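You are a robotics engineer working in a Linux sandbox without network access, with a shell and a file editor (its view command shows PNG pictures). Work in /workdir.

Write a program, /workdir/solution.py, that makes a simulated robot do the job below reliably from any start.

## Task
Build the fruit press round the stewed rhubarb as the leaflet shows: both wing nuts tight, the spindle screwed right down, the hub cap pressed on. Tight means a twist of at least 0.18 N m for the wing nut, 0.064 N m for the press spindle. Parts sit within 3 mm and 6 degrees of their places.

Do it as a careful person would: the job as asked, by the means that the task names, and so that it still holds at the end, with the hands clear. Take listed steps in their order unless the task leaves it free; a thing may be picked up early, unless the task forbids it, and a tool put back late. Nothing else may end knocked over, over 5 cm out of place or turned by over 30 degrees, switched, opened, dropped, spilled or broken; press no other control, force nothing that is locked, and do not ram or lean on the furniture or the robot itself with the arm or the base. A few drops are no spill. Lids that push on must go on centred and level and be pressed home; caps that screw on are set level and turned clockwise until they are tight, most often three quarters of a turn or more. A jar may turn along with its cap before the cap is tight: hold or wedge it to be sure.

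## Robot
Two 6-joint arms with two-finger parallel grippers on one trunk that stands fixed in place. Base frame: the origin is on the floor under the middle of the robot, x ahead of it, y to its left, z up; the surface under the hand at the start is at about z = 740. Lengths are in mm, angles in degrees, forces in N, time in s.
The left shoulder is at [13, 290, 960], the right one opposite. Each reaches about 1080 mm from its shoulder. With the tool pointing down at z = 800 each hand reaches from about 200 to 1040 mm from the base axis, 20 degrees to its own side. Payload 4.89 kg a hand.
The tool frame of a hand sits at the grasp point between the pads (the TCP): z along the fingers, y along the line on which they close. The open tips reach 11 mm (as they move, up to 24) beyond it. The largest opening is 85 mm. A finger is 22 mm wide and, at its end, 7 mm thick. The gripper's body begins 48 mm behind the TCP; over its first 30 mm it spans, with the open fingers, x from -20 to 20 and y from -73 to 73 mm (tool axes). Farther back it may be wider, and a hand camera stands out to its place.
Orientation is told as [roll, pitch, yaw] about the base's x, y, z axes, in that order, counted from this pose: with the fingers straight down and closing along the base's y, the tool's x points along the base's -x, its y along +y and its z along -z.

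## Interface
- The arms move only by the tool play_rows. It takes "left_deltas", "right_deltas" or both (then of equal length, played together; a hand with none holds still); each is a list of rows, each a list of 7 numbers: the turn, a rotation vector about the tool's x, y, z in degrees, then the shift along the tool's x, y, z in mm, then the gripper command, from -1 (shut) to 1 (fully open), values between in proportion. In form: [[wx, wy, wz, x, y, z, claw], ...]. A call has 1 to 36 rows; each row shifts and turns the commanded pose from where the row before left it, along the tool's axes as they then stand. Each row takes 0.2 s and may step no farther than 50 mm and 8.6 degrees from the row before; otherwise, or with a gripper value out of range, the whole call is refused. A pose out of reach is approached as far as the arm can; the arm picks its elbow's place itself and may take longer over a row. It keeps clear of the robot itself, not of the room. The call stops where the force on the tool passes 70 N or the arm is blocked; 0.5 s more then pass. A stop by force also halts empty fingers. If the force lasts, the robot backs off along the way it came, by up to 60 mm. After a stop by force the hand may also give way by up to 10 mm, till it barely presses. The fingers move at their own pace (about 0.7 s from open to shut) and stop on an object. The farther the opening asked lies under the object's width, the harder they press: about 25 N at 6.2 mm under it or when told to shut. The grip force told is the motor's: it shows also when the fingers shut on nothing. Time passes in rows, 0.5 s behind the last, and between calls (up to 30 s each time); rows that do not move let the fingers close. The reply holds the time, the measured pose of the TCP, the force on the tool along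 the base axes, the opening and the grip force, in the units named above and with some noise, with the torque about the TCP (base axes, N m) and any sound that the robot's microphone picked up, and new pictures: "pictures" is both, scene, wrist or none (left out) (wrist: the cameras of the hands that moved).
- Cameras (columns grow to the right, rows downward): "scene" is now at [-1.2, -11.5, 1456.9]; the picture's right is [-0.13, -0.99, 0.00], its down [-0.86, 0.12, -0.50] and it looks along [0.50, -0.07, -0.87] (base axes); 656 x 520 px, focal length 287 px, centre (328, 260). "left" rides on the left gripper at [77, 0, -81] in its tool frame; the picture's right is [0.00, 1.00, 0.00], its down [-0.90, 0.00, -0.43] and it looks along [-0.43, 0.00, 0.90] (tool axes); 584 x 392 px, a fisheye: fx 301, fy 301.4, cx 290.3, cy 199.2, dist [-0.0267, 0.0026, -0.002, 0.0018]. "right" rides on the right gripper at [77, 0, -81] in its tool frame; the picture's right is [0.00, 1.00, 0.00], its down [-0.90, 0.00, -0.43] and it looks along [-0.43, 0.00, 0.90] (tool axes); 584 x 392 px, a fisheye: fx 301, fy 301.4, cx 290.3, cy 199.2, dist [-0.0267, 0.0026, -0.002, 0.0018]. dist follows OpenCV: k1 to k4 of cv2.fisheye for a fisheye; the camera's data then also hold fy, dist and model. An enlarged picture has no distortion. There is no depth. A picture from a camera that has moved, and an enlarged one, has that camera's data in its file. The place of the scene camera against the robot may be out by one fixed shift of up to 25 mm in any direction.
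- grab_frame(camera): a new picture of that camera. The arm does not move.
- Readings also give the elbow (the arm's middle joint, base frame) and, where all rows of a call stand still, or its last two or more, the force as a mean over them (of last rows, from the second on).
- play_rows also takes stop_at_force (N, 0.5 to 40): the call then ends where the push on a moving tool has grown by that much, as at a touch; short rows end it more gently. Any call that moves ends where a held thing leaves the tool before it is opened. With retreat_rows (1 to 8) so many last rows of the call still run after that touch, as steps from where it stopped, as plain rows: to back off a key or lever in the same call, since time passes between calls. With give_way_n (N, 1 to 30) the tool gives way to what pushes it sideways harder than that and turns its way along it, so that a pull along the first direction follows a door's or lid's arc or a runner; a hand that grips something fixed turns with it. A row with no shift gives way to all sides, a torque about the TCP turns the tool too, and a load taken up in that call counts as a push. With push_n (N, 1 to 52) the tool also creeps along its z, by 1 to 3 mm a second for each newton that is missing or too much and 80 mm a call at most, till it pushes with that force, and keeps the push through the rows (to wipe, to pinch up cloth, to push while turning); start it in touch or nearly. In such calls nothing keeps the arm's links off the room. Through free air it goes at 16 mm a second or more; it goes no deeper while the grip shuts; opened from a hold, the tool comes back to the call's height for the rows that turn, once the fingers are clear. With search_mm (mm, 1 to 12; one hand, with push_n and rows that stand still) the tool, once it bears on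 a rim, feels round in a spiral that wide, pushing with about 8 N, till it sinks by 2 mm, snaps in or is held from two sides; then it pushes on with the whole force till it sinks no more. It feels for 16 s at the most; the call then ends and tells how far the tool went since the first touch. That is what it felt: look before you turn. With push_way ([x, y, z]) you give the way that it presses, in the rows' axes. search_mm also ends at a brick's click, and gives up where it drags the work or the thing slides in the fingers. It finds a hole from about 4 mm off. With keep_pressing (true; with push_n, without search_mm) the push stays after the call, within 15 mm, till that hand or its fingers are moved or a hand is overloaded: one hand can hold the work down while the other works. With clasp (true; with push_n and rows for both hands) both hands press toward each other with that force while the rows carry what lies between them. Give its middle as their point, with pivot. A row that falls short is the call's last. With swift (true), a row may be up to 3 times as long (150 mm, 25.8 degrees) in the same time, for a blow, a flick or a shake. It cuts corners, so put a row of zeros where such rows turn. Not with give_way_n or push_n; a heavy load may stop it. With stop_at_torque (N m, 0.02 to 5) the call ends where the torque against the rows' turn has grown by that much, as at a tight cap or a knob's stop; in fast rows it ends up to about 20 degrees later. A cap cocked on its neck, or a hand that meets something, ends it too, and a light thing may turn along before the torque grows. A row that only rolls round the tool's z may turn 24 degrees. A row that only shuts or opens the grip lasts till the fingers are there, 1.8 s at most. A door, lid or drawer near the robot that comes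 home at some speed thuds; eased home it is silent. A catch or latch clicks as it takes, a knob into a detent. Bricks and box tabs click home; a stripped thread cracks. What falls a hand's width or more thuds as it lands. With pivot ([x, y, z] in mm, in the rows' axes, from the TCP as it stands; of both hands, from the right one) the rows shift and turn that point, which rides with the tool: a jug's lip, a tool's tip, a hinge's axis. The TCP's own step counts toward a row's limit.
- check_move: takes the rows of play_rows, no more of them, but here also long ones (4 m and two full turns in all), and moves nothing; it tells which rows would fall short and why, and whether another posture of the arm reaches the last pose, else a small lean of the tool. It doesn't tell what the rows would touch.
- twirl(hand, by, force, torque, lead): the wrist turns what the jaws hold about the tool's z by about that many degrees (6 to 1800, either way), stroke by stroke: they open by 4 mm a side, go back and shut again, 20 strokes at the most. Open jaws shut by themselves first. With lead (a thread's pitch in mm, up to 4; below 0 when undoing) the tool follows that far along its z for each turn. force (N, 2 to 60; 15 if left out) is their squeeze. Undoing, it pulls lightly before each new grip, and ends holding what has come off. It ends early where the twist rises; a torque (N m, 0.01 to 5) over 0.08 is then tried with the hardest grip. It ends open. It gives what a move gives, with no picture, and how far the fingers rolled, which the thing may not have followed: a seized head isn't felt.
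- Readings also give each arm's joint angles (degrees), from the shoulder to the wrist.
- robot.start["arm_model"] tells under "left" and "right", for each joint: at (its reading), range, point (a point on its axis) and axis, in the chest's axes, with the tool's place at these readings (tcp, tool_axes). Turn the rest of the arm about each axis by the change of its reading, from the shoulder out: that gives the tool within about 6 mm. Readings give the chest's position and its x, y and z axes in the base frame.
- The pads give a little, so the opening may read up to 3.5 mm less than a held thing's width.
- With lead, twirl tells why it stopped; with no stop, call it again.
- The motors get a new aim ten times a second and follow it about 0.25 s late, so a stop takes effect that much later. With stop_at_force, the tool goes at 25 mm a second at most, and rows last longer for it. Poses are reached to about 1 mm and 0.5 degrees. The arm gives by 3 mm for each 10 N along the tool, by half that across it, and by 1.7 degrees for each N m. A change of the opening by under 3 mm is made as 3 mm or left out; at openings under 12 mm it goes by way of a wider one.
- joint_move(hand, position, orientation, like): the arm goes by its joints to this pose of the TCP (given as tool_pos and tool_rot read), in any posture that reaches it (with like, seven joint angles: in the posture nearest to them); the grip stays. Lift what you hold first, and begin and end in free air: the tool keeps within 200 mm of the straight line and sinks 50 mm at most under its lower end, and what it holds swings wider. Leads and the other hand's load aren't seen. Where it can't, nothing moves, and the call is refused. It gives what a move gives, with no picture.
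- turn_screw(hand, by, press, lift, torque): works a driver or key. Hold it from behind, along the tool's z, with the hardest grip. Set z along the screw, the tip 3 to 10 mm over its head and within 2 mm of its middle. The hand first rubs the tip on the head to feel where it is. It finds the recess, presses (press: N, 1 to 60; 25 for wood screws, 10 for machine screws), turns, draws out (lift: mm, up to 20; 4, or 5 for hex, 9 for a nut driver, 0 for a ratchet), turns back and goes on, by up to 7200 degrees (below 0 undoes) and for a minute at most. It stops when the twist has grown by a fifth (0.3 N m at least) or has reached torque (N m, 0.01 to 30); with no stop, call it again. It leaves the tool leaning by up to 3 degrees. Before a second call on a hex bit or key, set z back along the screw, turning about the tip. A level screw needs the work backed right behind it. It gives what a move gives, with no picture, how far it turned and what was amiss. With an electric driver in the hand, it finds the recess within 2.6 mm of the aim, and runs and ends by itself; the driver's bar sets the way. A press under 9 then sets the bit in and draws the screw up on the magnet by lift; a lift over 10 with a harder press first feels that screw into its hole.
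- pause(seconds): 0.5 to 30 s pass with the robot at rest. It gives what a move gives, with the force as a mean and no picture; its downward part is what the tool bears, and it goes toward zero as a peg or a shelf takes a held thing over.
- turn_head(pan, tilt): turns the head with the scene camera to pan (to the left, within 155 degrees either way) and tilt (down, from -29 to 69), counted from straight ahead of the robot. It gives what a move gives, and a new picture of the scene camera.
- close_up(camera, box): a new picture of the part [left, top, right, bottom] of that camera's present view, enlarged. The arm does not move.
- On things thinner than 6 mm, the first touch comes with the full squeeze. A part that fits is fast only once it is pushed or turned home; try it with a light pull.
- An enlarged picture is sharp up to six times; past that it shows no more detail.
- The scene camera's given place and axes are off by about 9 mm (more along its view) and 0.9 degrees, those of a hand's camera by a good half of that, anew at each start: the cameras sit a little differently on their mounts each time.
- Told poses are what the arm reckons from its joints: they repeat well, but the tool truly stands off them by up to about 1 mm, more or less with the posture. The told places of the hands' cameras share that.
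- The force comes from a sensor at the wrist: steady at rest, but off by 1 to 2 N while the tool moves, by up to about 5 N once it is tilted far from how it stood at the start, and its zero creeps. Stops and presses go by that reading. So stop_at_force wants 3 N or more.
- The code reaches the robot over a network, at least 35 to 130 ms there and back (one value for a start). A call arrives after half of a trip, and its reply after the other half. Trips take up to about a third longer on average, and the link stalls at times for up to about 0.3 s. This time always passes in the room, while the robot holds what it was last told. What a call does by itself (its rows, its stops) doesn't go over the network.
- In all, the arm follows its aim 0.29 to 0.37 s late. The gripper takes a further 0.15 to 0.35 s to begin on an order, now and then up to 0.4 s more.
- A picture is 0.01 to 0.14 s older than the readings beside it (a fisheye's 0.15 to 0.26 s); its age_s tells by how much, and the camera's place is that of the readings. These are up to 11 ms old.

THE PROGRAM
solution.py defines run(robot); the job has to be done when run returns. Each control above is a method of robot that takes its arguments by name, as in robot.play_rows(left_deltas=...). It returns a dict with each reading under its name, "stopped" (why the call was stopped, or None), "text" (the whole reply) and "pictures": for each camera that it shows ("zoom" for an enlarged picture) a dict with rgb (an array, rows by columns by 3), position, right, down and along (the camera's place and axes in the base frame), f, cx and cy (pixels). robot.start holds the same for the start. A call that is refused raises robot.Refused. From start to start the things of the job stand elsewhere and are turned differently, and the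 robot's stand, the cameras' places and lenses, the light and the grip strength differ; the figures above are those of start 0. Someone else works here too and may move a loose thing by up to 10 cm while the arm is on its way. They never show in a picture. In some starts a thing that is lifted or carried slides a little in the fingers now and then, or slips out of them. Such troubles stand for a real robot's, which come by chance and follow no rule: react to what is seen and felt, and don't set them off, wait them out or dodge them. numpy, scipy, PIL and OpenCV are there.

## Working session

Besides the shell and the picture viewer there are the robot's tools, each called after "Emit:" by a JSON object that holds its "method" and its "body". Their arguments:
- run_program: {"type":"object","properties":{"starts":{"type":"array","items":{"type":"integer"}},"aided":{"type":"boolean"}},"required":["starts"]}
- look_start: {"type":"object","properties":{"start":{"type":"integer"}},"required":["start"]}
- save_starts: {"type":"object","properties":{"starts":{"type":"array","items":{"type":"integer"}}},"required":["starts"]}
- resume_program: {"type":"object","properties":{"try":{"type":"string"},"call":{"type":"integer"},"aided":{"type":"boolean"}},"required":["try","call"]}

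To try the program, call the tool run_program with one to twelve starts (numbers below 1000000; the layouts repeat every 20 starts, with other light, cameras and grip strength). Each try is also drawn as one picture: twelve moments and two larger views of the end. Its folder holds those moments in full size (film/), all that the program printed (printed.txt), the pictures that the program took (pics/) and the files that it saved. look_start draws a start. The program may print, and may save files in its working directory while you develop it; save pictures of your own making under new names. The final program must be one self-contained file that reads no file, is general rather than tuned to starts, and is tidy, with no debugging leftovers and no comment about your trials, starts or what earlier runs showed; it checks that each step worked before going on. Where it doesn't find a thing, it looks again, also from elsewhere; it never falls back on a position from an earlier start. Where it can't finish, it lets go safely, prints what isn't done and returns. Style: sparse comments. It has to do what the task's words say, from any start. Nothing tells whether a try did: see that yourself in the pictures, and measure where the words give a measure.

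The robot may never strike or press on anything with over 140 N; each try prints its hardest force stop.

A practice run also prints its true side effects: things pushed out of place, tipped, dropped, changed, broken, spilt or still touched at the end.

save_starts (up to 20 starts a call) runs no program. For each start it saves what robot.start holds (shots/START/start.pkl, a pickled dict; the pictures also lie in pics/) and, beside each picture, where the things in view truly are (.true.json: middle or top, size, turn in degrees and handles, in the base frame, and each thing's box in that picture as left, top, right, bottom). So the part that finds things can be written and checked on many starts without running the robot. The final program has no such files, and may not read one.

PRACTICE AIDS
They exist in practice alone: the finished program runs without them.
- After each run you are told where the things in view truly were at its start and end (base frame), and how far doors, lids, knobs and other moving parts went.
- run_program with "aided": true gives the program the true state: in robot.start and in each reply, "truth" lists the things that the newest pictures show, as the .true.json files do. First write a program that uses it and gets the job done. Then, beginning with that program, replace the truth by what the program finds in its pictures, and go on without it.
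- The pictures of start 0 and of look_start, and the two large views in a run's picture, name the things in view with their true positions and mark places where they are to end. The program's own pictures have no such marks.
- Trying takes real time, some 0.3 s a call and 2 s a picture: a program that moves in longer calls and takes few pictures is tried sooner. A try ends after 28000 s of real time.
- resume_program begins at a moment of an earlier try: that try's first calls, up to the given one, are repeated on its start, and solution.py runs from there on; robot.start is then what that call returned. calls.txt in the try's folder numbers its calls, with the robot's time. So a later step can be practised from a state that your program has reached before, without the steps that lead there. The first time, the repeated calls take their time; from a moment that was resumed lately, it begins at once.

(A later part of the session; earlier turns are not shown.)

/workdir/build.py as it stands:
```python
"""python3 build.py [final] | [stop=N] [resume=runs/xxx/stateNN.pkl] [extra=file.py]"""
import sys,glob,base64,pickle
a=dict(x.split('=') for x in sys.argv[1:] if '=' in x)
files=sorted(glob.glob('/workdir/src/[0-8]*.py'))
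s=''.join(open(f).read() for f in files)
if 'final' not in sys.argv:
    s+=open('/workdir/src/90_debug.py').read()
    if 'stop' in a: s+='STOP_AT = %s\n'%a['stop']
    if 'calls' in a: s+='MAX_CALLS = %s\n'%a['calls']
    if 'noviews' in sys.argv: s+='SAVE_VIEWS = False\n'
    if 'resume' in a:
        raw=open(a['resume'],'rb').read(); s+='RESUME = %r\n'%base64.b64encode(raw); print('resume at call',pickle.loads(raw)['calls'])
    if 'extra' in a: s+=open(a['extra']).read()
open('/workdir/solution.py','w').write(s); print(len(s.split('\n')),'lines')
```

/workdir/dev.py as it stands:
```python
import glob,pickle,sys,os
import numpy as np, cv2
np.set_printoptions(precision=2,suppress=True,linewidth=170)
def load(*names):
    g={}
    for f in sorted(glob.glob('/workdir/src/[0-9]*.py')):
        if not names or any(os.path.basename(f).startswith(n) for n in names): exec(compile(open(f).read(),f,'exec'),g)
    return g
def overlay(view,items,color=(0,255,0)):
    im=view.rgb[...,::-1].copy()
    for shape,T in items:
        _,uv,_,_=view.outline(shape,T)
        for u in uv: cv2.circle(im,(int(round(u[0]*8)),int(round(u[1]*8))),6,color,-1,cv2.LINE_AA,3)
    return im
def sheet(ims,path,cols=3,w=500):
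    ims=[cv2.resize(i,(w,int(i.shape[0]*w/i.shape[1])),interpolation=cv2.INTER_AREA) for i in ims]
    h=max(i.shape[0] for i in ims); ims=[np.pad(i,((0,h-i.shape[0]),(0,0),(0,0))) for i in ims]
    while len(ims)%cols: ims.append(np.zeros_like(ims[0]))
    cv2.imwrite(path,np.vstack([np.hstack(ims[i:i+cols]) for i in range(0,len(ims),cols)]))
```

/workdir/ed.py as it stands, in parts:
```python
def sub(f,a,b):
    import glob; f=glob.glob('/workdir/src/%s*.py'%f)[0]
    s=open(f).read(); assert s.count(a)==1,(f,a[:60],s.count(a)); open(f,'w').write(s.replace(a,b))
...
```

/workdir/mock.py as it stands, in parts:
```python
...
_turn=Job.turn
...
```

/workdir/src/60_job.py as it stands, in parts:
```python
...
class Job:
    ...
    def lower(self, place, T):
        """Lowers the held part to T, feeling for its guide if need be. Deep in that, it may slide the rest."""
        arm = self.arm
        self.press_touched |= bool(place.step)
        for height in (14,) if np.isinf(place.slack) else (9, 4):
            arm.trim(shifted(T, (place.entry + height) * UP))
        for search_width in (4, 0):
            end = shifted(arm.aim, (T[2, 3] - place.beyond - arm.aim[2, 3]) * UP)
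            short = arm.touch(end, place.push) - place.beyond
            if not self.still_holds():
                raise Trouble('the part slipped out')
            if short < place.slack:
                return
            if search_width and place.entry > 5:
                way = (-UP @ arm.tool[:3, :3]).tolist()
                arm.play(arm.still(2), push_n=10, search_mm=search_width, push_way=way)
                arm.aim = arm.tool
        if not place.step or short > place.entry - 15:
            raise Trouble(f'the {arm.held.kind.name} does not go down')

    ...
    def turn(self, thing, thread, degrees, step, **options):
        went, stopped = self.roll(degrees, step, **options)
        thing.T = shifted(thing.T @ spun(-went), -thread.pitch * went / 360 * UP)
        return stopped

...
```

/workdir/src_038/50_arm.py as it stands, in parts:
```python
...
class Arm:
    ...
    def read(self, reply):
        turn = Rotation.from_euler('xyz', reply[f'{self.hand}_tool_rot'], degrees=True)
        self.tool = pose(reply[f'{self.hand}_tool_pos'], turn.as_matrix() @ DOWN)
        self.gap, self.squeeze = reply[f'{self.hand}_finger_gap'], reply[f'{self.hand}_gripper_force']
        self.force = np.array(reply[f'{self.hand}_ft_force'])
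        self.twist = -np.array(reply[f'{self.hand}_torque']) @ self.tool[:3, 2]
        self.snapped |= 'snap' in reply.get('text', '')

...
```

```bash
cd /workdir && cat src/20_parts.py && sed -n 1,110p src/55_plan.py
```

```text
# ---------------------------------------------------------------- the parts, as measured on the kit

TABLE_HEIGHT, MAT_THICKNESS, TABLE_MARGIN = 740.0, 9.0, 40.0
PLATE_TOP, PAN_FLOOR, RHUBARB, SHOULDER, STUD_TOP = 24.0, 28.0, 73.0, 126.0, 181.5
POST, BLOCK_OFFSET = 100.0, 20.0
UPRIGHT, LYING, FLIPPED = np.eye(3), rot('x', 90), rot('x', 180)
ROUND = 0


def arc(radius, angles):
    return radius * np.c_[np.cos(np.radians(angles)), np.sin(np.radians(angles))]


def spun(degrees):
    return pose(R=rot('z', degrees))


def level_ways(headings):
    return np.c_[arc(1, headings), np.zeros(len(headings))]


ANY = level_ways(range(0, 180, 15))
LEANS = (0, 12, 24, 36, 48, 60)


class Pinch:
    """A place for the pads: its middle, the lines on which they may close, and how deep the tips go.

    The pads may lean and stand aside by the amounts given. On a part that lies askew they reach
    deeper, to both ends of the span. A rough pinch serves only to move the part to a better place.
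    """

    def __init__(self, middle, ways, width, depths, cost=0, leans=LEANS, asides=(0, 4, 7), span=0, rough=False):
        self.middle, self.ways = np.array(middle, float), np.vstack([ways, np.negative(ways)])
        self.width, self.depths, self.cost, self.span, self.rough = width, depths, cost, span, rough
        self.leans, self.asides = ({*values, *np.negative(values)} for values in (leans, asides))


class Kind:
    """A sort of part. period: its symmetry about z; rests: how it may be found lying; drop: how far it may fall."""

    def __init__(self, name, colour, shape, period=ROUND, pinches=(), rests=(UPRIGHT,), reversible=False, drop=2.5):
        self.name, self.colour, self.shape, self.period = name, colour, shape, period
        self.pinches, self.rests, self.reversible, self.drop = pinches, rests, reversible, drop
        self.small = shape.reach < 28

    def resting(self, R, xy, ground):
        """The pose with this orientation, its middle over xy and its lowest point on the ground."""
        middle = R @ self.shape.middle
        return pose((*(xy - middle[:2]), ground - (self.shape.corners @ R[2]).min()), R)

    def turns(self, rest, step):
        """The orientations that look different while it lies that way."""
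        span = self.period if abs(rest[2, 2]) > 0.9 else 180 if self.reversible else 360
        n = max(1, int(np.ceil(span / step)))
        return [rot('z', span * i / n) @ rest for i in range(n)]

    def tumbles(self, step):
        """Orientations all round, about that many degrees apart."""
        for tilt in range(step, 91 if self.reversible else 181, step):
            n = max(1, round(360 * np.sin(np.radians(tilt)) / step))
            for i, roll in itertools.product(range(n), range(0, self.period or 1, step)):
                yield rot('z', 360 * i / n) @ rot('x', tilt) @ rot('z', roll)

    def flipped(self, T):
        return T @ turned(np.eye(4), 180, self.shape.middle, 'x')

    def likenesses(self, T, step=15):
        """The poses in which the part looks as it does at T."""
        ways = [T, self.flipped(T)] if self.reversible else [T]
        return np.array([way @ spun(a) for way in ways for a in range(0, 360, self.period or step)])


def wall_pinches(radius, z, width, depth, step):
    ways = level_ways(range(0, 360, step))
    return [Pinch(radius * way + z * UP, way, width, [depth], 0, (0, 12), [0]) for way in ways]


def bar_pinches(y, z, width, offset):
    plain = [Pinch((x, y, z), Y, width, (7, 5, 3, 1), abs(x), asides=[0]) for x in (0, -offset, offset)]
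    return plain + [Pinch((0, y, z + 3), Y, width, [3], 30, LEANS[2:], [7])]


WING = [(7.5, 1.3), (15.4, 4.1), (20.8, 13.1), (20, 21.6), (14.6, 21.7), (7.5, 11.4)]

MAT = Kind('mat', 'blue', Shape([box((-410.4, 410.4), (-163.8, 163.8), -MAT_THICKNESS, 0)], spacing=6), 180)
LEAFLET = Kind('leaflet', 'grey', Shape([box((-219, 219), (0, 310), -2, 0, pose(R=rot('x', 53)))], spacing=6), 360)
EASEL = Kind('room round the leaflet', None, Shape(
    [Prism([(-16, 0), (260, 0), (200, 260), (178, 260)], -234, 234, pose(R=rot('z', 90) @ LYING))]))
BASE = Kind('base', 'red', Shape(
    [box((-120, 120), (-85, 85), 3, 19.5), box((-115, 115), (-80, 80), 0, PLATE_TOP, drawn=False)]
    + [box((75, 88), (-3, 3), PLATE_TOP, 32, spun(a), drawn=False) for a in range(45, 360, 90)]
    + [tube for x in (-POST, POST) for tube in (
        Tube(12, PLATE_TOP, 28.7, xy=(x, 0), drawn=False), Tube(7.5, 19, 122, xy=(x, 0)),
        Tube(8, 120, 125.6, xy=(x, 0), drawn=False), Tube(3.8, 125, 179.3, xy=(x, 0)))],
    [(x, 0, z, r) for x in (-POST, POST) for z, r in ((28.7, 12), (125.6, 8))], 2.5), 180)
STAND = Kind('spindle stand', 'wood', Shape([box((-20, 20), (-20, 20), 0, 32)], [(0, 0, 32, 7.7)]), 90)
REST = Kind('washer rest', 'wood', Shape([box((-22, 22), (-5, 5), 0, 8)], spacing=1), 180)
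PAN = Kind('juice pan', 'grey', Shape(
    [Tube(74.3, 0, 24, 71), Tube(71, 0, 4, drawn=False)]
    + [box((56.5, 60), (-3.5, 3.5), 4, 10, spun(a)) for a in range(0, 360, 60)], spacing=2),
    60, wall_pinches(72.6, 16, 4, 8, 30))
BASKET = Kind('basket', 'warm', Shape(
    [box((48.5, 55.2), (-6.7, 6.7), 0, 75, spun(a)) for a in range(0, 360, 20)]
    + [Tube(48.5, 0, 45, drawn=False)], spacing=4), 20, wall_pinches(51.8, 62, 6.5, 11, 20))
BOARD = Kind('half-round board', 'wood', Shape(
    [Prism(arc(46, np.linspace(1.3, 178.7, 13)), 0, 12), box((-32.7, 32.7), (13, 27), 12, 31)], spacing=2),
    360, bar_pinches(20, 23, 14, 12))
BLOCK = Kind('pressing block', 'brown', Shape([box((-40, 40), (-10, 10), 0, 20)]),
             180, bar_pinches(0, 11, 20, 15))
PAD = Kind('pressure pad', 'black', Shape([Tube(29, 0, 14, marks=[(8, 14)])]),
           ROUND, [Pinch((0, 0, 7), ANY, 58, (4.5, 3, 1.5))])
COLLAR = Kind('spacer collar', 'black', Shape([Tube(11, 0, 24, 5)], spacing=1),
              ROUND, [Pinch((0, 0, 12), ANY, 22, (7, 5, 3, 1.5)), Pinch((0, 0, 12), UP, 24, (7, 4, 1), rough=True)],
              (UPRIGHT, LYING), True)
BEAM = Kind('cross beam', 'red', Shape(
    [box((-118, 118), (-17, 17), 0, 20)],
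    [(0, 0, 20, 13), (0, 0, 20, 7), (POST, 0, 20, 4.7), (-POST, 0, 20, 4.7)], 2),
    180, bar_pinches(0, 11, 34, 15))
WASHER = Kind('washer', 'mirror', Shape([Tube(12, 0, 3, 4.7)], spacing=1),
              ROUND, [Pinch((0, 0, 1.5), ANY, 24, (3, 1.3), leans=[0])], reversible=True, drop=4.5)
NUT = Kind('wing nut', 'gold', Shape(
    [Tube(8.25, 0, 12.2, 5)] + [Prism(WING, -1.6, 1.6, pose(R=rot('z', a) @ LYING)) for a in (0, 180)], spacing=1),
    180, [Pinch((0, 0, 17), X, 41.5, (8, 7, 6, 5, 4, 3, 2, 1.3), 0, [0], (0, 2, 4), 41.5),
          Pinch((0, 0, 9), UP, 19, (6, 5), 0, LEANS[:2], (0, 2), rough=True),
          Pinch((0, 0, 8), Y, 16.5, (4, 2), 0, LEANS[:3], (0, 4), rough=True)], (UPRIGHT, LYING, rot('x', 123)))
SPINDLE = Kind('spindle', 'mirror', Shape(
    [Tube(3.9, 0, 14.5), Tube(5.3, 14.5, 49.6), Tube(15.1, 49.6, 65.8), Tube(4.9, 65.8, 94.8)], spacing=1),
    ROUND, [Pinch((0, 0, 58), ANY, 30, (7, 5, 3), asides=(0, 4)),
            Pinch((0, 0, 35), ANY, 13, (6, 4), 20, (0, 24), (0, 4), rough=True),
            Pinch((0, 0, 80), ANY, 10, (6, 4), 40, (0, 24), (0, 4), rough=True)], (UPRIGHT, LYING))
WHEEL = Kind('hand wheel', 'black', Shape(
    [Tube(13, 0, 21.7, 5.3), Ring(37.8, 4.9, 4.7)]
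    + [box((13, 33.2), (-2.75, 2.75), 2.3, 7.6, spun(a)) for a in range(0, 360, 60)]),
    60, [Pinch((0, 0, 16), ANY, 26, (5, 3.5), leans=LEANS[:3])])
CAP = Kind('hub cap', 'gold', Shape([Tube(11, 0, 13.4)], spacing=1),
           ROUND, [Pinch((0, 0, 7), ANY, 22, (4.5, 3, 1.5)), Pinch((0, 0, 6.7), UP, 13.4, (7, 4, 1), rough=True)],
           (UPRIGHT, LYING, FLIPPED))
CAP_MOUTH = Shape([Tube(11, 0, 13.4, drawn=False)], [(0, 0, 0, 5.1)], 1)
KIT = {PAN: 1, BASKET: 1, BEAM: 1, WHEEL: 1, PAD: 1, BOARD: 2, BLOCK: 2, STAND: 1, SPINDLE: 1,
       WASHER: 2, CAP: 1, NUT: 2, COLLAR: 2}


class Thing:
    def __init__(self, kind, T):
        self.kind, self.shape, self.T = kind, kind.shape, T
        self.fitted = False
        self.misses = 0

    @property
    def middle(self):
        return apply(self.T, self.shape.middle)

    @property
    def top(self):
        return apply(self.T, self.shape.corners)[:, 2].max()

    @property
    def bottom(self):
        return apply(self.T, self.shape.corners)[:, 2].min()

    def distance(self, P):
        return self.shape.distance(apply(inv(self.T), P))


def reach_of_tips(opening):
    """How far the finger tips stand beyond the TCP: they swing forward as they shut."""
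    return np.sqrt(57.5 ** 2 - (opening / 2 - 5.5) ** 2) - 33


def finger_outline(opening):
    """One finger as convex polygons in the tool's y and z, each with its half width."""
    y, z = opening / 2, reach_of_tips(opening)
    knuckle = (55 + opening / 12, -63 - opening / 3.5)
    return [([(y, z), (y, z - 38), (y + 7, z - 38), (y + 7, z)], 11),
            ([(y + 7, z - 12.5), (y + 7, z - 40), (y + 19, z - 40), (y + 15.5, z - 20), (y + 12.5, z - 12.5)], 8),
            ([(y + 7, z - 18), (y + 7, z - 50), (y + 32, z - 52), (y + 14, z - 34)], 13.5),
            ([(y + 2, z - 40), (6, -80), (knuckle[0] + 7, knuckle[1] - 8), (knuckle[0] + 7, knuckle[1] + 4),
              (y + 32, z - 48)], 19.5)]


@functools.lru_cache(None)
def fingers(opening):
    side_view = np.array([[0.0, 0, 1], [1, 0, 0], [0, 1, 0]])
    solids = [Prism(polygon, -half, half, pose(R=rot('z', a) @ side_view))
              for a in (0, 180) for polygon, half in finger_outline(opening)]
    return Shape(solids + [box((-20, 20), (-30, 30), -80, -48), Tube(38, -150, -70)])


# ---------------------------------------------------------------- the leaflet's steps, and grips for them

SPARE = 7.5
FORK = 12
FIRST_TURN = 295


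class Thread:
    """seat: the part's height when right down; snug: the torque that tells so; torque: what it is tightened to."""

    def __init__(self, pitch, seat, snug, torque, pinch, sweep, stroke):
        self.pitch, self.seat, self.snug, self.torque = pitch, seat, snug, torque
        self.pinch, self.sweep, self.stroke = pinch, sweep, stroke


class Step:
    """Where a part is let go, in the base's frame. entry: the height over that at which it meets its guide."""

    def __init__(self, kind, place, entry, push=12.0, thread=None):
        self.kind, self.place, self.entry, self.push, self.thread = kind, place, entry, push, thread

    def miss(self, T, base):
        """How far a part at T stands aside from its place, above it, and turned from it."""
        kind, local = self.kind, inv(base @ self.place) @ T
        off = apply(local, kind.shape.middle) - kind.shape.middle
        turn = abs(wrap(yaw_of(local), kind.period)) if kind.period and not self.thread else 0
        return np.hypot(off[0], off[1]), off[2], np.hypot(tilt_of(local), turn)


NUT_THREAD = Thread(1.25, 173, 0.13, 0.24, NUT.pinches[2], 52, 180)
SPINDLE_THREAD = Thread(3.9, 139, 0.06, 0.08, SPINDLE.pinches[0], 42, 300)
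ENDS = (-1, 1)
STEPS = [
    Step(PAN, flat(0, 0, PLATE_TOP), 10),
    Step(BASKET, flat(0, 0, PAN_FLOOR), 22),
    *[Step(BOARD, flat(0, 0, RHUBARB, yaw), 32) for yaw in (0, 180)],
    *[Step(BLOCK, flat(end * BLOCK_OFFSET, 0, 104, 90), 2, 6) for end in ENDS],
    Step(PAD, flat(0, 0, 124), 2, 6),
    *[Step(COLLAR, flat(end * POST, 0, SHOULDER), STUD_TOP - SHOULDER) for end in ENDS],
    Step(BEAM, flat(0, 0, 150), STUD_TOP - 150, 15),
    *[Step(WASHER, flat(end * POST, 0, 170), STUD_TOP - 170) for end in ENDS],
    *[Step(NUT, flat(end * POST, 0, 180.5), 2, 6, NUT_THREAD) for end in ENDS],
    Step(SPINDLE, flat(0, 0, 155.5), 15, 6, SPINDLE_THREAD),
    Step(WHEEL, flat(0, 0, 205), 30),
    Step(CAP, flat(0, 0, 227), 8, 15),
]


class Grasp:
    def __init__(self, pinch, facing=0, lean=0, depth=None, aside=0):
        self.pinch, self.facing, self.lean, self.aside = pinch, facing, lean, aside
        self.depth = pinch.depths[0] if depth is None else depth
        self.cost = pinch.cost + lean ** 2 / 12 + 15 * (pinch.depths[0] - self.depth) + aside ** 2

    def at(self, T):
        """The tool's pose on a part at T. On a part that lies, the pads close level."""
        pinch = self.pinch
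        across, down, depth = T[:3, :3] @ pinch.ways[self.facing], -T[:3, 2], self.depth
        if lies(T):
            across, down, depth = unit(across * [1, 1, 0]), -UP, depth + abs(across[2]) * pinch.span / 2
        R = np.c_[np.cross(across, down), across, down] @ rot('y', self.lean)
        return pose(apply(T, pinch.middle), R) @ pose((self.aside, 0, depth - reach_of_tips(pinch.width)))


class Place:
    """Poses in which a part may be let go, and what speaks against each.

    slack: how far short of them it may stop; beyond: how far past them the hand aims.
    """

    def __init__(self, poses, entry, push, slack, step=None, cost=0, beyond=6):
        self.poses, self.entry, self.push, self.slack = np.array(poses), entry, push, slack
        self.step, self.cost, self.beyond = step, cost, beyond


def working_cost(arm, T, width, rise, things):
    """What speaks against gripping or letting go at each of the tool's poses; inf where it can't be done."""
    stages = [(T, width), (T, width + SPARE), (backed(T, 18), width + SPARE), (backed(T, 40), width + SPARE),
              (shifted(T, rise / 2 * UP), width), (shifted(T, rise * UP), width)]
    fine = np.all([within_reach(arm.hand, stage) for stage, _ in stages[1:]], 0)
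    gaps = np.full(len(T), 50.0)
    for stage, opening in stages:
        gaps[fine] = np.minimum(gaps[fine], arm.gaps(stage[fine], opening, things))
        fine[fine] = (gaps[fine] > 1.5) & (arm.gaps(stage[fine], opening, arm.bench.floor) > -0.6)
    tilt = np.degrees(np.arccos(np.clip(-T[:, 2, 2], -1, 1)))
    return np.where(fine, 5 * (10 - gaps).clip(0) + tilt ** 2 / 24 + 0.15 * arm.travel(T), np.inf)


def grasps(arm, thing):
    """The best grasp that the arm has room for at each pinch, facing and lean: (cost, grasp)."""
    bench, found = arm.bench, {}
    things = bench.round_about(thing)
    for pinch in thing.kind.pinches:
        slope = np.abs(pinch.ways @ (thing.T[2, :3] if lies(thing.T) else UP))
        facings = np.flatnonzero(slope < min(slope.min() + 0.01, 0.38 if pinch.span else 0.8))
        options = [Grasp(pinch, *x) for x in itertools.product(facings, pinch.leans, pinch.depths, pinch.asides)]
        T = np.array([grasp.at(thing.T) for grasp in options]).reshape(-1, 4, 4)
        cost = working_cost(arm, T, pinch.width, 30, things) + [grasp.cost for grasp in options]
        for back in 0, 15:
            fine = np.isfinite(cost)
            cost[fine] += np.where(arm.gaps(backed(T[fine], back), pinch.width + SPARE, [thing]) > 0.5, 0, np.inf)
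        fine = np.isfinite(cost)
        cost[fine] += 30 * (2.2 - arm.gaps(T[fine], pinch.width, bench.floor)).clip(0)
        cost += bench.bad_memories(T)
        for i in np.argsort(cost)[:np.isfinite(cost).sum()]:
            found.setdefault((pinch, options[i].facing, options[i].lean), (cost[i], options[i]))
    return found.values()
```

```bash
cd /workdir && sed -n 110,222p src/55_plan.py
```

```text
def own_places(arm, thing, step, hold):
    T = arm.base @ step.place
    if not step.thread:
        return [Place(step.kind.likenesses(T), step.entry, step.push, step.kind.drop + 1, step)]
    if hold[2, 2] > -0.99:
        return []
    poses = np.array([T @ spun(a) for a in range(0, 360, 10)])
    fine = np.all([within_reach(arm.hand, poses @ spun(-a) @ inv(hold)) for a in np.linspace(0, FIRST_TURN, 21)], 0)
    return [Place(poses[fine], step.entry, step.push, 7, step)] if fine.any() else []


def upright_places(arm, thing, step, hold):
    """Ways to stand a part up. One that rights itself may go down aslant, one on its head goes on its side."""
    if thing.kind is SPINDLE:
        return [Place(SPINDLE.likenesses(flat(*stand.T[:2, 3], stand.bottom)), 34, 5, 3.5)
                for stand in arm.bench.all_of(STAND)]
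    down = inv(hold)[:3, 2]
    slants = (13, 26) if len(thing.kind.rests) > 1 and abs(down[2]) < 0.7 else ()
    slants += tuple(a for a in ((90, 100, 123) if thing.kind is NUT else (90, 100)) if a < tilt_of(thing.T) - 18)
    return (free_place(arm.bench, thing, R) for R in [UPRIGHT] + [rot(np.cross(down, -UP), a) for a in slants])


def plain_places(arm, thing, step, hold):
    return [free_place(arm.bench, thing, thing.T[:3, :3])]


def free_place(bench, thing, R):
    """A nut is let go just over the mat: pressed on it aslant, it would spring from the fingers."""
    laid = np.array([thing.kind.resting(rot('z', a) @ R, np.zeros(2), 0) for a in range(0, 360, 30)])
    poses = np.reshape([shifted(laid, spot) for spot in bench.free_spots(thing)], (-1, 4, 4))
    return Place(poses, 2, 4, np.inf, None, np.arange(len(poses)) // len(laid) * 20, -1.2 if thing.kind is NUT else 4)


RANKS = (own_places, upright_places, plain_places)


def leads_on(arm, thing, step, T):
    """Whether the part, if it lay at T, could be stood up or fitted from there."""
    real, thing.T = thing.T, T
    found = any(plans([arm], thing, step, RANKS[:2]))
    thing.T = real
    return found


def best_place(arm, thing, step, hold, width, ranks):
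    """The first place of those ranks that the arm can serve, and the tool's best pose for it."""
    for rank in ranks:
        for place in (place for place in rank(arm, thing, step, hold) if len(place.poses)):
            T, things = place.poses @ inv(hold), arm.bench.obstacles(thing)
            cost = place.cost + working_cost(arm, shifted(T, thing.kind.drop * UP), width, place.entry + 15, things)
            order = np.argsort(cost)[:min(np.isfinite(cost).sum(), 24)]
            if len(order):
                halfway = step and rank is plain_places
                onward = (i for i in order if halfway and leads_on(arm, thing, step, place.poses[i]))
                return place, T[next(onward, order[0])]
    return None, None


def plans(arms, thing, step, ranks):
    """Grasps that lead on, as (arm, grasp): first those that serve a higher rank, and the first arm's."""
    options = [(cost + 150 * i, arm, grasp, inv(grasp.at(thing.T)) @ thing.T)
               for i, arm in enumerate(arms) for cost, grasp in grasps(arm, thing)]

    def with_slant(option):
        slant = 180 - tilt_of(option[3])
        return option[0] + (min(slant, 180 - slant) if thing.kind.reversible else slant) ** 2 / 24

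    for rank in ranks:
        weighed, offered = collections.Counter(), collections.Counter()
        for _, arm, grasp, hold in sorted(options, key=with_slant if rank is own_places else lambda option: option[0]):
            group = arm, grasp.lean
            if offered[group] < 4 and weighed[group] < 14 and (rank is plain_places or not grasp.pinch.rough):
                weighed[group] += 1
                if best_place(arm, thing, step, hold, grasp.pinch.width, [rank])[0]:
                    offered[group] += 1
                    yield arm, grasp


def shove_cost(bench, thing, shift):
    """What speaks against sliding a part by that much; inf where it would meet something or leave its ground."""
    reach, end, things = thing.shape.reach, thing.middle + shift, bench.round_about(thing)
    track = apply(thing.T, thing.shape.cloud) + np.linspace(0, 1, 12)[:, None, None] * shift
    gaps = clearance(track, 0, things)
    beyond = np.abs(apply(inv(bench.mat.T), end)[:2]) - MAT.shape.corners.max(0)[:2]
    if gaps.min() < min(gaps[0] - 0.5, 3) or np.any(beyond > ((90, -15) if bench.mat in things else -reach)):
        return np.inf
    room = room_at(np.array([(*end[:2], thing.bottom)]), reach, things)[0]
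    return 15 * max(0, 14 - room) + 4 * max(0, 320 - elbow_room(end)) + np.linalg.norm(shift)


def shoves(arm, thing):
    """Ways to slide a part to a handier place with the fingers' edges: the tool's first and last pose, best first."""
    options, P = [], apply(thing.T, thing.shape.cloud) - thing.middle
    for way in level_ways(range(0, 360, 20)):
        cost, length = min((shove_cost(arm.bench, thing, length * way), length) for length in (30, 55, 85))
        choices = itertools.product((-1, 1), range(-36, 37, 12), (thing.bottom, arm.bench.level), (4, 18))
        for facing, lean, height, standoff in choices if np.isfinite(cost) else ():
            R = np.c_[facing * way, np.cross(way, UP) * facing, -UP] @ rot('y', lean)
            tips = (*thing.middle[:2], height + 2.2 + 11 * abs(R[2, 0]))
            T = shifted(backed(pose(tips, R), reach_of_tips(FORK)), -11 * way)
            start, end = shifted(T, ((P @ way).min() - standoff) * way), shifted(T, (length - 8) * way)
            options.append((cost + 6 * (height - thing.bottom) + standoff, start, end))
    if not options:
        return []
    cost, start, end = map(np.array, zip(*options))
    cost += arm.bench.bad_memories(start)
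    for share in 0, 0.33, 0.67, 1:
        fine = np.isfinite(cost)
        things = arm.bench.round_about(thing) + [thing] * (share == 0)
        cost[fine] += working_cost(arm, (start + share * (end - start))[fine], FORK, 30, things) / 4
    return [(start[i], end[i]) for i in np.argsort(cost)[:min(np.isfinite(cost).sum(), 6)]]
```

```bash
cd /workdir && cat src/50_arm.py
```

```text
# ---------------------------------------------------------------- moving

OPEN_WIDE, SHUT = 85, 0
TRANSIT_GAP = 22
RAISED = (20, -26, 62, 36, 90, 0)


def rows_along(path, opening, step=48.0, turn=8.3):
    """Rows that lead from the first of the poses through the others."""
    rows = []
    for A, B in zip(path, path[1:]):
        D = inv(A) @ B
        spin, shift = rotvec(D[:3, :3]), D[:3, 3]
        n = int(np.ceil(max(1, np.linalg.norm(shift) / step, np.linalg.norm(spin) / turn)))
        rows += [[*spin / n, *shift @ from_rotvec(spin * i / n) / n, claw(opening)] for i in range(n)]
    return rows


def claw(opening):
    return np.clip(opening / 42.5 - 1, -1, 1)


def by_joints(hand, A, B, step, turn):
    """Poses from A to B on the way that turns all joints evenly."""
    a, b = solve_arm(hand, np.array([A, B]))[0]
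    n = 4
    for _ in range(2):
        path = [tool_pose(hand, a + (b - a) * i / n) for i in range(n + 1)]
        longest = np.max([apart(*leg) for leg in zip(path, path[1:])], 0)
        n = int(np.ceil(n * max(longest[0] / step, longest[1] / turn, 1e-3)))
    return [tool_pose(hand, a + (b - a) * i / n) for i in range(1, n + 1)]


def viewpoint(p, distance, yaw, tilt):
    """The tool's pose from which its camera looks at p, that many degrees from straight down."""
    R = rot('z', yaw) @ rot('y', angle_between(GAZE, UP) - tilt) @ DOWN
    return pose(p - R @ (distance * GAZE + LENS), R)


def tips_down_at(p, opening):
    """The upright poses of the tool that have the finger tips at p."""
    return np.array([backed(pose(p, rot('z', a) @ DOWN), reach_of_tips(opening)) for a in range(0, 360, 15)])


class Arm:
    def __init__(self, robot, hand, bench):
        self.robot, self.hand, self.bench = robot, hand, bench
        self.snapped = False
        self.read(robot.start)
        self.aim, self.opening = self.tool, OPEN_WIDE
        self.mount, self.mat_colour = np.eye(4), MAT_COLOUR
        self.camera = View(robot.start['pictures'][hand], self.tool, self.mount)
        self.base = None
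        self.held = self.hold = self.width = None

    def read(self, reply):
        turn = Rotation.from_euler('xyz', reply[f'{self.hand}_tool_rot'], degrees=True)
        self.tool = pose(reply[f'{self.hand}_tool_pos'], turn.as_matrix() @ DOWN)
        self.gap, self.squeeze = reply[f'{self.hand}_finger_gap'], reply[f'{self.hand}_gripper_force']
        self.force = np.array(reply[f'{self.hand}_ft_force'])
        self.twist = -np.array(reply[f'{self.hand}_torque']) @ self.tool[:3, 2]
        self.snapped |= 'snap' in reply.get('text', '')

    def send(self, rows, **options):
        reply = self.robot.play_rows(**{f'{self.hand}_deltas': np.array(rows, float).tolist()}, **options)
        self.read(reply)
        return reply['stopped']

    def play(self, rows, **options):
        """Plays the rows and tells whether a stop that was asked for ended them."""
        for i in range(0, len(rows), 36):
            stop = self.send(rows[i:i + 36], **options)
            if stop:
                if 'left the tool' in stop:
                    self.grip(self.opening)
                if options and 'limit' not in stop:
                    return True
                self.aim = self.tool
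                raise Trouble(stop)
        return False

    def still(self, count):
        return [[0] * 6 + [claw(self.opening)]] * count

    def drive(self, rows, goal):
        """Plays rows that should end at the goal, and makes up for what they miss."""
        for _ in range(3):
            self.play(rows + self.still(2))
            distance, angle = apart(self.tool, goal)
            if distance < 2.5 and angle < 1.3:
                self.aim = goal
                return
            self.aim = self.tool
            if distance > 35 or angle > 10 or np.linalg.norm(self.force) > 15:
                break
            rows = rows_along([self.aim, goal], self.opening, 10)
        raise Trouble('the arm fell short')

    def glide(self, goal, step=14.0):
        self.drive(rows_along([self.aim, goal], self.opening, step), goal)

    def trim(self, goal):
        """A short move in free air that also takes out what the last one missed."""
        self.aim = self.tool
        self.glide(goal)

    def touch(self, T, force, step=4.0):
        """Goes straight toward T until it bears on something; tells how far short it ended."""
        way = unit(T[:3, 3] - self.aim[:3, 3])
        stopped = self.play(rows_along([self.aim, T], self.opening, step), stop_at_force=force)
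        short = (T[:3, 3] - self.tool[:3, 3]) @ way
        self.aim = shifted(T, -short * way) if stopped else T
        return short

    def grip(self, opening):
        """A light part that rattles between the pads halts the fingers, so they are told again."""
        self.opening = opening
        for _ in range(3):
            if not self.send(self.still(1)):
                break
            self.aim = self.tool

    def steady_twist(self, count):
        """The mean of that many readings of the clockwise torque that the tool exerts at rest."""
        total = 0
        for _ in range(count):
            self.read(self.robot.pause(seconds=0.5))
            total += self.twist
        return total / count

    def look(self, p, size):
        """An enlarged picture of a field that wide round the point p."""
        camera = self.camera
        camera.tool = self.tool
        middle, half = camera.project(p), size * camera.scale(p) / 2
        frame = np.r_[np.maximum(middle - half, 0), np.minimum(middle + half, camera.size)]
        if np.any(frame[2:] - frame[:2] < 20):
            raise Trouble('the camera is turned away')
        picture = self.robot.close_up(camera=self.hand, box=frame.tolist())['pictures']['zoom']
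        return View(picture, self.tool, self.mount, [(fingers(round(self.gap)), self.tool)], self.mat_colour)

    def gaps(self, T, opening, things):
        """The gap between the arm and the things at each of the tool's poses."""
        return clearance(*arm_spheres(self.hand, T, opening), things)

    def travel(self, T):
        """How far the joints are from each of the tool's poses."""
        q = solve_arm(self.hand, np.concatenate([self.aim[None], T]))[0]
        return np.abs(q[1:] - q[0]) @ (1, 1, 1, 0.7, 0.7, 0.4)

    def least_gap(self, path, opening):
        T = np.array(path)
        if not within_reach(self.hand, T, 3).all():
            return -np.inf
        things = self.bench.obstacles(self.held) + self.bench.floor
        gap = self.gaps(T, opening, things).min()
        return min(gap, clearance(spread(T @ self.hold, self.held.shape.cloud), 0, things).min()) if self.held else gap

    def exits(self, T, opening):
        """Poses above or behind T that a straight move reaches without coming nearer to anything."""
        start = self.least_gap([T], opening)
        found = [(T, 0.0, start)]
        for way in [UP] if T[2, 2] < -0.98 else [UP, -T[:3, 2]]:
            for length in range(20, 341, 20):
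                far = shifted(T, length * way)
                gap = self.least_gap([shifted(far, -10 * way), far], opening)
                if gap <= min(start - 1.5, 8):
                    break
                if gap > TRANSIT_GAP and (length <= 100 or length % 60 == 40):
                    found.append((far, length, gap))
        return found

    def routes(self, start, goal, opening):
        """Clear ways to the goal, the shortest first, as the poses where the sweep begins and ends."""
        pairs = itertools.product(self.exits(start, self.gap), self.exits(goal, opening))
        pairs = sorted(pairs, key=lambda p: p[0][1] + p[1][1] + 1.5 * apart(p[0][0], p[1][0])[0])
        for (A, _, first), (B, _, last) in pairs:
            distance, angle = apart(A, B)
            needed = min(first - 1.5, last - 1.5, TRANSIT_GAP) if distance + 3 * angle < 90 else TRANSIT_GAP
            if min(first, last) > needed > 0 and all(
                    self.least_gap(by_joints(self.hand, A, B, *steps), width) > needed
                    for steps in ((70, 25), (14, 6)) for width in {self.gap, opening}):
                yield A, B

    def allows(self, path):
        rows = rows_along([self.aim, *path], self.opening, 1e4, 1e4)
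        reply = self.robot.check_move(**{f'{self.hand}_deltas': np.array(rows, float).tolist()})
        return 'short' not in reply['text']

    def move(self, goal, opening=None, onward=(), pace=1.0):
        """Goes to the goal round what is known, provided that the onward poses can be reached from there."""
        width = opening or self.gap
        if self.least_gap([goal], width) < -1:
            return False
        self.back_out()
        if opening and opening < self.opening:
            self.grip(opening)
        if not any(self.routes(self.aim, goal, width)):
            for hub in self.hubs():
                if any(self.routes(hub, goal, width)) and self.sweep(hub, None, (), pace):
                    break
        return self.sweep(goal, opening, onward, pace)

    def back_out(self):
        """Feels its way out where the hand is hemmed in."""
        for way in -self.aim[:3, 2], UP, UP:
            if self.exits(self.aim, self.gap)[-1][2] <= TRANSIT_GAP:
                self.aim = self.tool
                self.touch(shifted(self.aim, 40 * way), 10)

    def hubs(self):
        """High poses to go by where there is no direct way, the nearest first."""
        pan, *_, roll = solve_arm(self.hand, self.aim[None])[0][0]
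        pans = sorted((-40, 0, 25, 45), key=lambda other: abs(other - pan))
        return [tool_pose(self.hand, (other, 2, 88, 90, 90, np.clip(roll, -160, 160))) for other in pans]

    def sweep(self, goal, opening, onward, pace):
        for A, B in itertools.islice(self.routes(self.aim, goal, opening or self.gap), 3):
            if self.allows([A, *by_joints(self.hand, A, B, 120, 30), goal, *onward]):
                rows = rows_along([self.aim, A, A], self.opening, 48 * pace)
                sweep = by_joints(self.hand, A, B, 44 * pace, 7.5 * pace)
                waits = max(0, 3 - len(sweep)) if opening not in (None, self.opening) else 0
                self.opening = opening or self.opening
                self.drive(rows + rows_along([A, *sweep], self.opening, 48 * pace) + self.still(waits), B)
                if B is not goal:
                    near = goal + (B - goal) * min(1, 45 / apart(B, goal)[0])
                    rows = rows_along([B, near], self.opening, 48 * pace)
                    self.drive(rows + rows_along([near, goal], self.opening, 15), goal)
                return True
        return False

    def visit(self, p, distance, tilts, yaw=None, seen=None):
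        """Brings the camera to look at p at one of the tilts, from a side where the thing seen is not hidden."""
        choices = list(itertools.product((0, 40, 90), range(-180, 180, 15), range(len(tilts))))
        T = np.array([viewpoint(p, distance + more, side, tilts[k]) for more, side, k in choices])
        cost = self.travel(T) + [2.5 * more + 80 * k + 3 * abs(0 if yaw is None else wrap(side - yaw))
                                 for more, side, k in choices]
        usable = np.flatnonzero(within_reach(self.hand, T))
        usable = usable[self.gaps(T[usable], OPEN_WIDE, self.bench.obstacles() + self.bench.floor) > TRANSIT_GAP + 2]
        usable = usable[np.argsort(cost[usable])][:40]
        if seen:
            points = apply(seen.T, seen.shape.corners[::3] + 0.5 * UP)
            for i in usable:
                hidden = [other.shape.hides(apply(inv(other.T), points), apply(inv(other.T) @ T[i], LENS))
                          for other in self.bench.obstacles(seen)]
                cost[i] += 500 * np.any(hidden, 0).mean()
        if not any(self.move(T[i], OPEN_WIDE) for i in usable[np.argsort(cost[usable])][:8]):
            raise Trouble('there is no place to look from')

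    def park(self):
        home = tool_pose(self.hand, RAISED)
        if apart(self.aim, home)[0] > 10 and not self.move(home):
            raise Trouble(f'the {self.hand} arm has no way out')
```

```bash
cd /workdir && python3 - <<'EOF'
from ed import *
sub('60', """            if short < place.slack:
                return
""", """            if short < max(place.slack, min(7, place.entry - 15)):
                return
""")
EOF
grep -n "min(7" src/60_job.py; cat mockall.sh; time ./mockall.sh 5 7 2>&1 | tail -12
```

```text
403:            if short < max(place.slack, min(7, place.entry - 15)):
#!/bin/bash
export OMP_NUM_THREADS=1; mkdir -p /tmp/mk; for s in "$@"; do echo $s; done | xargs -P2 -I{} sh -c 'timeout 250 python3 mock.py {} > /tmp/mk/{}.txt 2>&1'
for s in "$@"; do tr -d '\n' < /tmp/mk/$s.txt | sed -e 's/ \[[a-z]*->own tilt [0-9]*\]//g; s/\( TROUBLE[^;]*;\)\1*/\1/g; s/  */ /g; s/\.0//g; s/\. /,/g; s/\.\]/]/g; s/ a0//g' | awk '{ if (length($0)>520) print substr($0,1,400) " ... " substr($0,length($0)-110); else print }'; done
5 (collar r l12 d7) [nut->[ 401,-351] tilt 66] [nut->[ 441,-427] tilt 62] (spindle r l-12 d7) (spindle r l0 d6 rough) (spindle r l-12 d7) [spindle->[ 439,-418] tilt 0] (spindle r l-12 d7) [spindle->[ 598,-254] tilt 80]FAILED the spindle does not sit right done 14 sim 2107 calls 1112 cpu 107
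7 (block r l-24 d5) (pad r l-12 d1.5 a4) [nut->[ 413,-337] tilt 64] (nut r l12 d5 a-2 rough) [nut->[ 428,-372] tilt 12] [nut->[ 419,-376] tilt 64] (spindle r l-12 d7) (spindle r l0 d6 a-4 rough) (spindle r l-12 d7 a-4) [spindle->[ 419,-352] tilt 0] (spindle r l-12 d7 a-4) [spindle->[ 489,-172] tilt 79]FAILED the spindle does not sit right done 14 sim 2306 calls 1223 cpu 123
real	2m3.767s
user	3m46.904s
sys	0m1.560s
```

```bash
cd /workdir && diff -r src_038 src; cat mock.py; cat /tmp/mk/5.txt | tail -c 1500
```

```text
diff -r src_038/60_job.py src/60_job.py
191c191,192
<             self.survey()
---
>             if thing.bottom < self.bench.level + PLATE_TOP - 5:
>                 self.survey()
231a233
>         """A washer's slant is hard to make out, and its nut will press it flat."""
235c237
<         return aside < 2.2 and lowest - 3 < above < highest + 3 and turn < 4.5
---
>         return aside < 2.2 and lowest - 3 < above < highest + 3 and turn < (10 if step.kind is WASHER else 4.5)
372a375,377
>         if place.step:
>             fall = np.clip(step.miss(thing.T, arm.base)[1], 0, thing.kind.drop)
>             thing.T = shifted(thing.T, -fall * UP)
398c403
<             if short < place.slack:
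---
>             if short < max(place.slack, min(7, place.entry - 15)):
diff -r src_038/90_debug.py src/90_debug.py
71c71
< def after_survey(self, r, c):
---
> def after_survey(self, r, c, *a):
75c75
< wrap_method(Job, 'survey', lambda s: log('SURVEY'), after_survey)
---
> wrap_method(Job, 'survey', lambda s, *a: log('SURVEY'), after_survey)
from dev import *
import json,time
G=load('10','15','20','30','35','36','40','50','55','60'); globals().update(G)
NAME={'cross beam':BEAM,'half-round board':BOARD,'pressing block':BLOCK,'pressure pad':PAD,'spacer collar':COLLAR,'thick washer':WASHER,'juice pan':PAN,'press basket':BASKET,'hand wheel':WHEEL,'press spindle':SPINDLE,'wing nut':NUT}
def truth(s):
    th={}
    for c in ('scene','left','right'):
        for t in json.load(open(f'/workdir/shots/{s%20}/pics/000_{c}.true.json'))['things']: th[(t['name'],tuple(t['centre']))]=t
    return list(th.values())
class Refused(Exception): pass
class Mock:
    Refused=Refused
    def __init__(m,s):
        m.start=pickle.load(open(f'shots/{s}/start.pkl','rb')); m.t=0; m.calls=0; m.gap={h:85 for h in SIDE}
        m.T={h:pose(m.start[h+'_tool_pos'],Rotation.from_euler('xyz',m.start[h+'_tool_rot'],degrees=True).as_matrix()@DOWN) for h in SIDE}
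    def reply(m,stopped=None):
        r=dict(stopped=stopped,text='')
        for h in SIDE:
            r[h+'_tool_pos']=m.T[h][:3,3].copy(); r[h+'_tool_rot']=Rotation.from_matrix(m.T[h][:3,:3]@DOWN).as_euler('xyz',degrees=True)
            r[h+'_finger_gap']=m.gap[h]; r[h+'_gripper_force']=25; r[h+'_ft_force']=[0,0,-10]; r[h+'_torque']=[0,0,0]
        return r
    def play_rows(m,**k):
        h=[x for x in k if x.endswith('deltas')][0][:-7]; rows=np.array(k[h+'_deltas']); assert len(rows)<=36
        for r in rows:
            assert np.linalg.norm(r[3:6])<=50 and (np.linalg.norm(r[:3])<=8.6 or (abs(r[2])<=24 and not r[[0,1,3,4,5]].any())),r
            m.T[h]=m.T[h]@pose(r[3:6],from_rotvec(r[:3])); m.gap[h]=(r[6]+1)*42.5 if r[6]>-1 else m.job.arms[h].width
            if not within_reach(h,m.T[h][None],5)[0]: print('   out of reach',m.T[h][:3,3],solve_arm(h,m.T[h][None])[0])
        m.t+=0.2*len(rows)+0.6; m.calls+=1; return m.reply()
    def check_move(m,**k): assert len(list(k.values())[0])<=36; m.calls+=1; return dict(text='ok')
    def pause(m,seconds): m.t+=seconds; return m.reply()
def touch(self,T,force,step=4):
    short=self.beyond if self.held else 0
    if not self.held and self.gaps(T[None],self.gap,self.bench.floor)[0]<-1: short=4
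    self.glide(shifted(T,-short*unit(T[:3,3]-self.aim[:3,3])),step); return short
Arm.touch=touch; Arm.look=lambda s,p,size:type('V',(),{})()
def inspect(self,thing):
    self.close_looks(thing); t=tilt_of(thing.T)
    if not thing.fitted and thing.bottom<760 and getattr(thing,'put',0) and thing.kind is not SPINDLE:
        R=rot('z',yaw_of(thing.T)) if t<40 else thing.T[:3,:3] if t>110 else rot('z',heading(thing.T[:3,2])+90)@LYING
        thing.T=thing.kind.resting(R,thing.middle[:2],749)
    if thing.kind.reversible and thing.T[2,2]<-0.5: thing.T=thing.kind.flipped(thing.T)
    return 1
Job.inspect=inspect; Job.last_look=lambda s,t:None; Job.check_hold=lambda s:None
_turn=Job.turn
Job.turn=lambda s,thing,thread,*a,**k:_turn(s,thing,thread,*a,**k) or thing.T[2,3]<749+thread.seat
Job.tighten=lambda *a:True; Job.follow_base=lambda *a:None; Job.survey=lambda s,*a:print(' SURVEY',end='')
_lower=Job.lower
def lower(s,place,T):
    s.arm.held.put=1; s.arm.beyond=max(0,place.beyond)
    if not place.step or tilt_of(T)<175: print(' [%s->%s tilt %.0f]'%(s.arm.held.kind.name.split()[-1],'own' if place.step else T[:2,3].round(),180-tilt_of(T)),end='')
    _lower(s,place,T)
Job.lower=lower
_plans=G['plans']
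def plans(arms,thing,step,ranks):
    for arm,g in _plans(arms,thing,step,ranks):
        if g.lean or g.pinch.rough or arm is not arms[0] or g.aside: print(' (%s %s l%d d%.1f a%d%s)'%(thing.kind.name.split()[-1],arm.hand[0],g.lean,g.depth,g.aside,' rough' if g.pinch.rough else ''),end='')
        yield arm,g
G['plans']=plans
_rec=Job.recover
def rec(s): print(' TROUBLE',sys.exc_info()[1],end=';'); _rec(s)
Job.recover=rec
_nudge=Job.nudge
def nudge(s,t):
    p=t.middle; r=_nudge(s,t); print(' NUDGE',r,(t.middle-p)[:2].round(),'tilt %.0f'%(180-tilt_of(s.arm.aim)),end=''); return r
Job.nudge=nudge
KINDS={k.name:k for k in [*KIT,BASE,REST]}
def setup(s):
    m=Mock(s); job=m.job=Job(m); tr=truth(s); b=job.bench; S=pickle.load(open('states/%d.pkl'%s,'rb')); B=S['things'][0][1]; B[2,3]=749; M=flat(*S['mat'][:2,3],749,yaw_of(S['mat']))
    for a in job.arms.values(): a.park(); a.base=B
    job.furnish(B,M,S['room'][1]); b.unseen=[]
    for n,T,_ in S['things'][1:]:
        th=Thing(KINDS[n],T); c=[np.array(t['centre']) for t in tr if NAME[t['name']] is th.kind]
        if c: d=min(c,key=lambda p:np.linalg.norm(p-th.middle))-th.middle; th.T=shifted(T,d+(0,0,0.4))
        if th.kind in (REST,STAND,CAP): th.T=shifted(th.T,(b.ground(th.middle[:2])-th.bottom)*UP)
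        if th.bottom<745 and th.kind in (NUT,COLLAR):
            loc=apply(inv(M),th.middle); k=int(np.argmax(np.abs(loc[:2])-(410.4,163.8))); w=M[:3,k]*np.sign(loc[k])
            while b.mat.distance(apply(th.T,th.shape.cloud)).min()<0: th.T=shifted(th.T,0.5*w)
        if any(o.kind is th.kind and np.linalg.norm(o.middle-th.middle)<8 for o in b.things):
            far=max(c,key=lambda p:np.linalg.norm(p-th.middle)); th.T=th.kind.resting(UPRIGHT if far[2] in (761,752) or far[2]>760.6 else LYING,np.array(far[:2],float),b.ground(np.array(far[:2],float)))
        if th.kind is CAP and s==12: th.T=CAP.resting(FLIPPED,th.middle[:2],749)
        th.T=b.seated(th); b.things.append(th)
    return m,job
if __name__=='__main__':
  for s in map(int,sys.argv[1:]):
    t0=time.time(); m,job=setup(s); print(s,end='')
    try: job.assemble(); job.leave()
    except Trouble as e: print('FAILED',e)
    print('\n   done',job.done,'sim %.0f calls %d cpu %.0f'%(m.t,m.calls,time.time()-t0),flush=True)
5 (collar r l12 d7.0 a0) [collar->own tilt 75] [nut->[ 401. -351.] tilt 66] [nut->[ 441. -427.] tilt 62] (spindle r l-12 d7.0 a0) (spindle r l0 d6.0 a0 rough) (spindle r l-12 d7.0 a0) [spindle->[ 439. -418.] tilt 0] (spindle r l-12 d7.0 a0) [spindle->[ 598. -254.] tilt 80]FAILED the spindle does not sit right

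   done 14 sim 2107 calls 1112 cpu 107
```

```bash
cd /workdir && python3 - <<'EOF'
s=open('mock.py').read()
s=s.replace("""Job.turn=lambda s,thing,thread,*a,**k:_turn(s,thing,thread,*a,**k) or thing.T[2,3]<749+thread.seat
""","""def turn(s,thing,thread,*a,**k):
    _turn(s,thing,thread,*a,**k); down=thing.T[2,3]<749+thread.seat
    if down: thing.T[2,3]=749+thread.seat
    return down
Job.turn=turn
""")
open('mock.py','w').write(s)
EOF
time ./mockall.sh 5 7 2>&1 | tail -12
```

```text
5 (collar r l12 d7) [nut->[ 401,-351] tilt 66] [nut->[ 441,-427] tilt 62] (spindle r l-12 d7) (spindle r l0 d6 rough) (spindle r l-12 d7) [spindle->[ 439,-418] tilt 0] (spindle r l-12 d7) [spindle->[ 598,-254] tilt 80] done 17 sim 1235 calls 725 cpu 70
7 (block r l-24 d5) (pad r l-12 d1.5 a4) [nut->[ 413,-337] tilt 64] (nut r l12 d5 a-2 rough) [nut->[ 428,-372] tilt 12] [nut->[ 419,-376] tilt 64] (spindle r l-12 d7) (spindle r l0 d6 a-4 rough) (spindle r l-12 d7 a-4) [spindle->[ 419,-352] tilt 0] (spindle r l-12 d7 a-4) [spindle->[ 489,-172] tilt 79] done 17 sim 1278 calls 749 cpu 73
real	1m13.029s
user	2m20.347s
sys	0m0.842s
```

```bash
cd /workdir && python3 build.py && rm -rf src_039 && cp -r src src_039 && python3 -c "import ast;ast.parse(open('solution.py').read())" && df -h /workdir | tail -1
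```

```text
2231 lines
/dev/vda        252G   33G   49G  40% /
```

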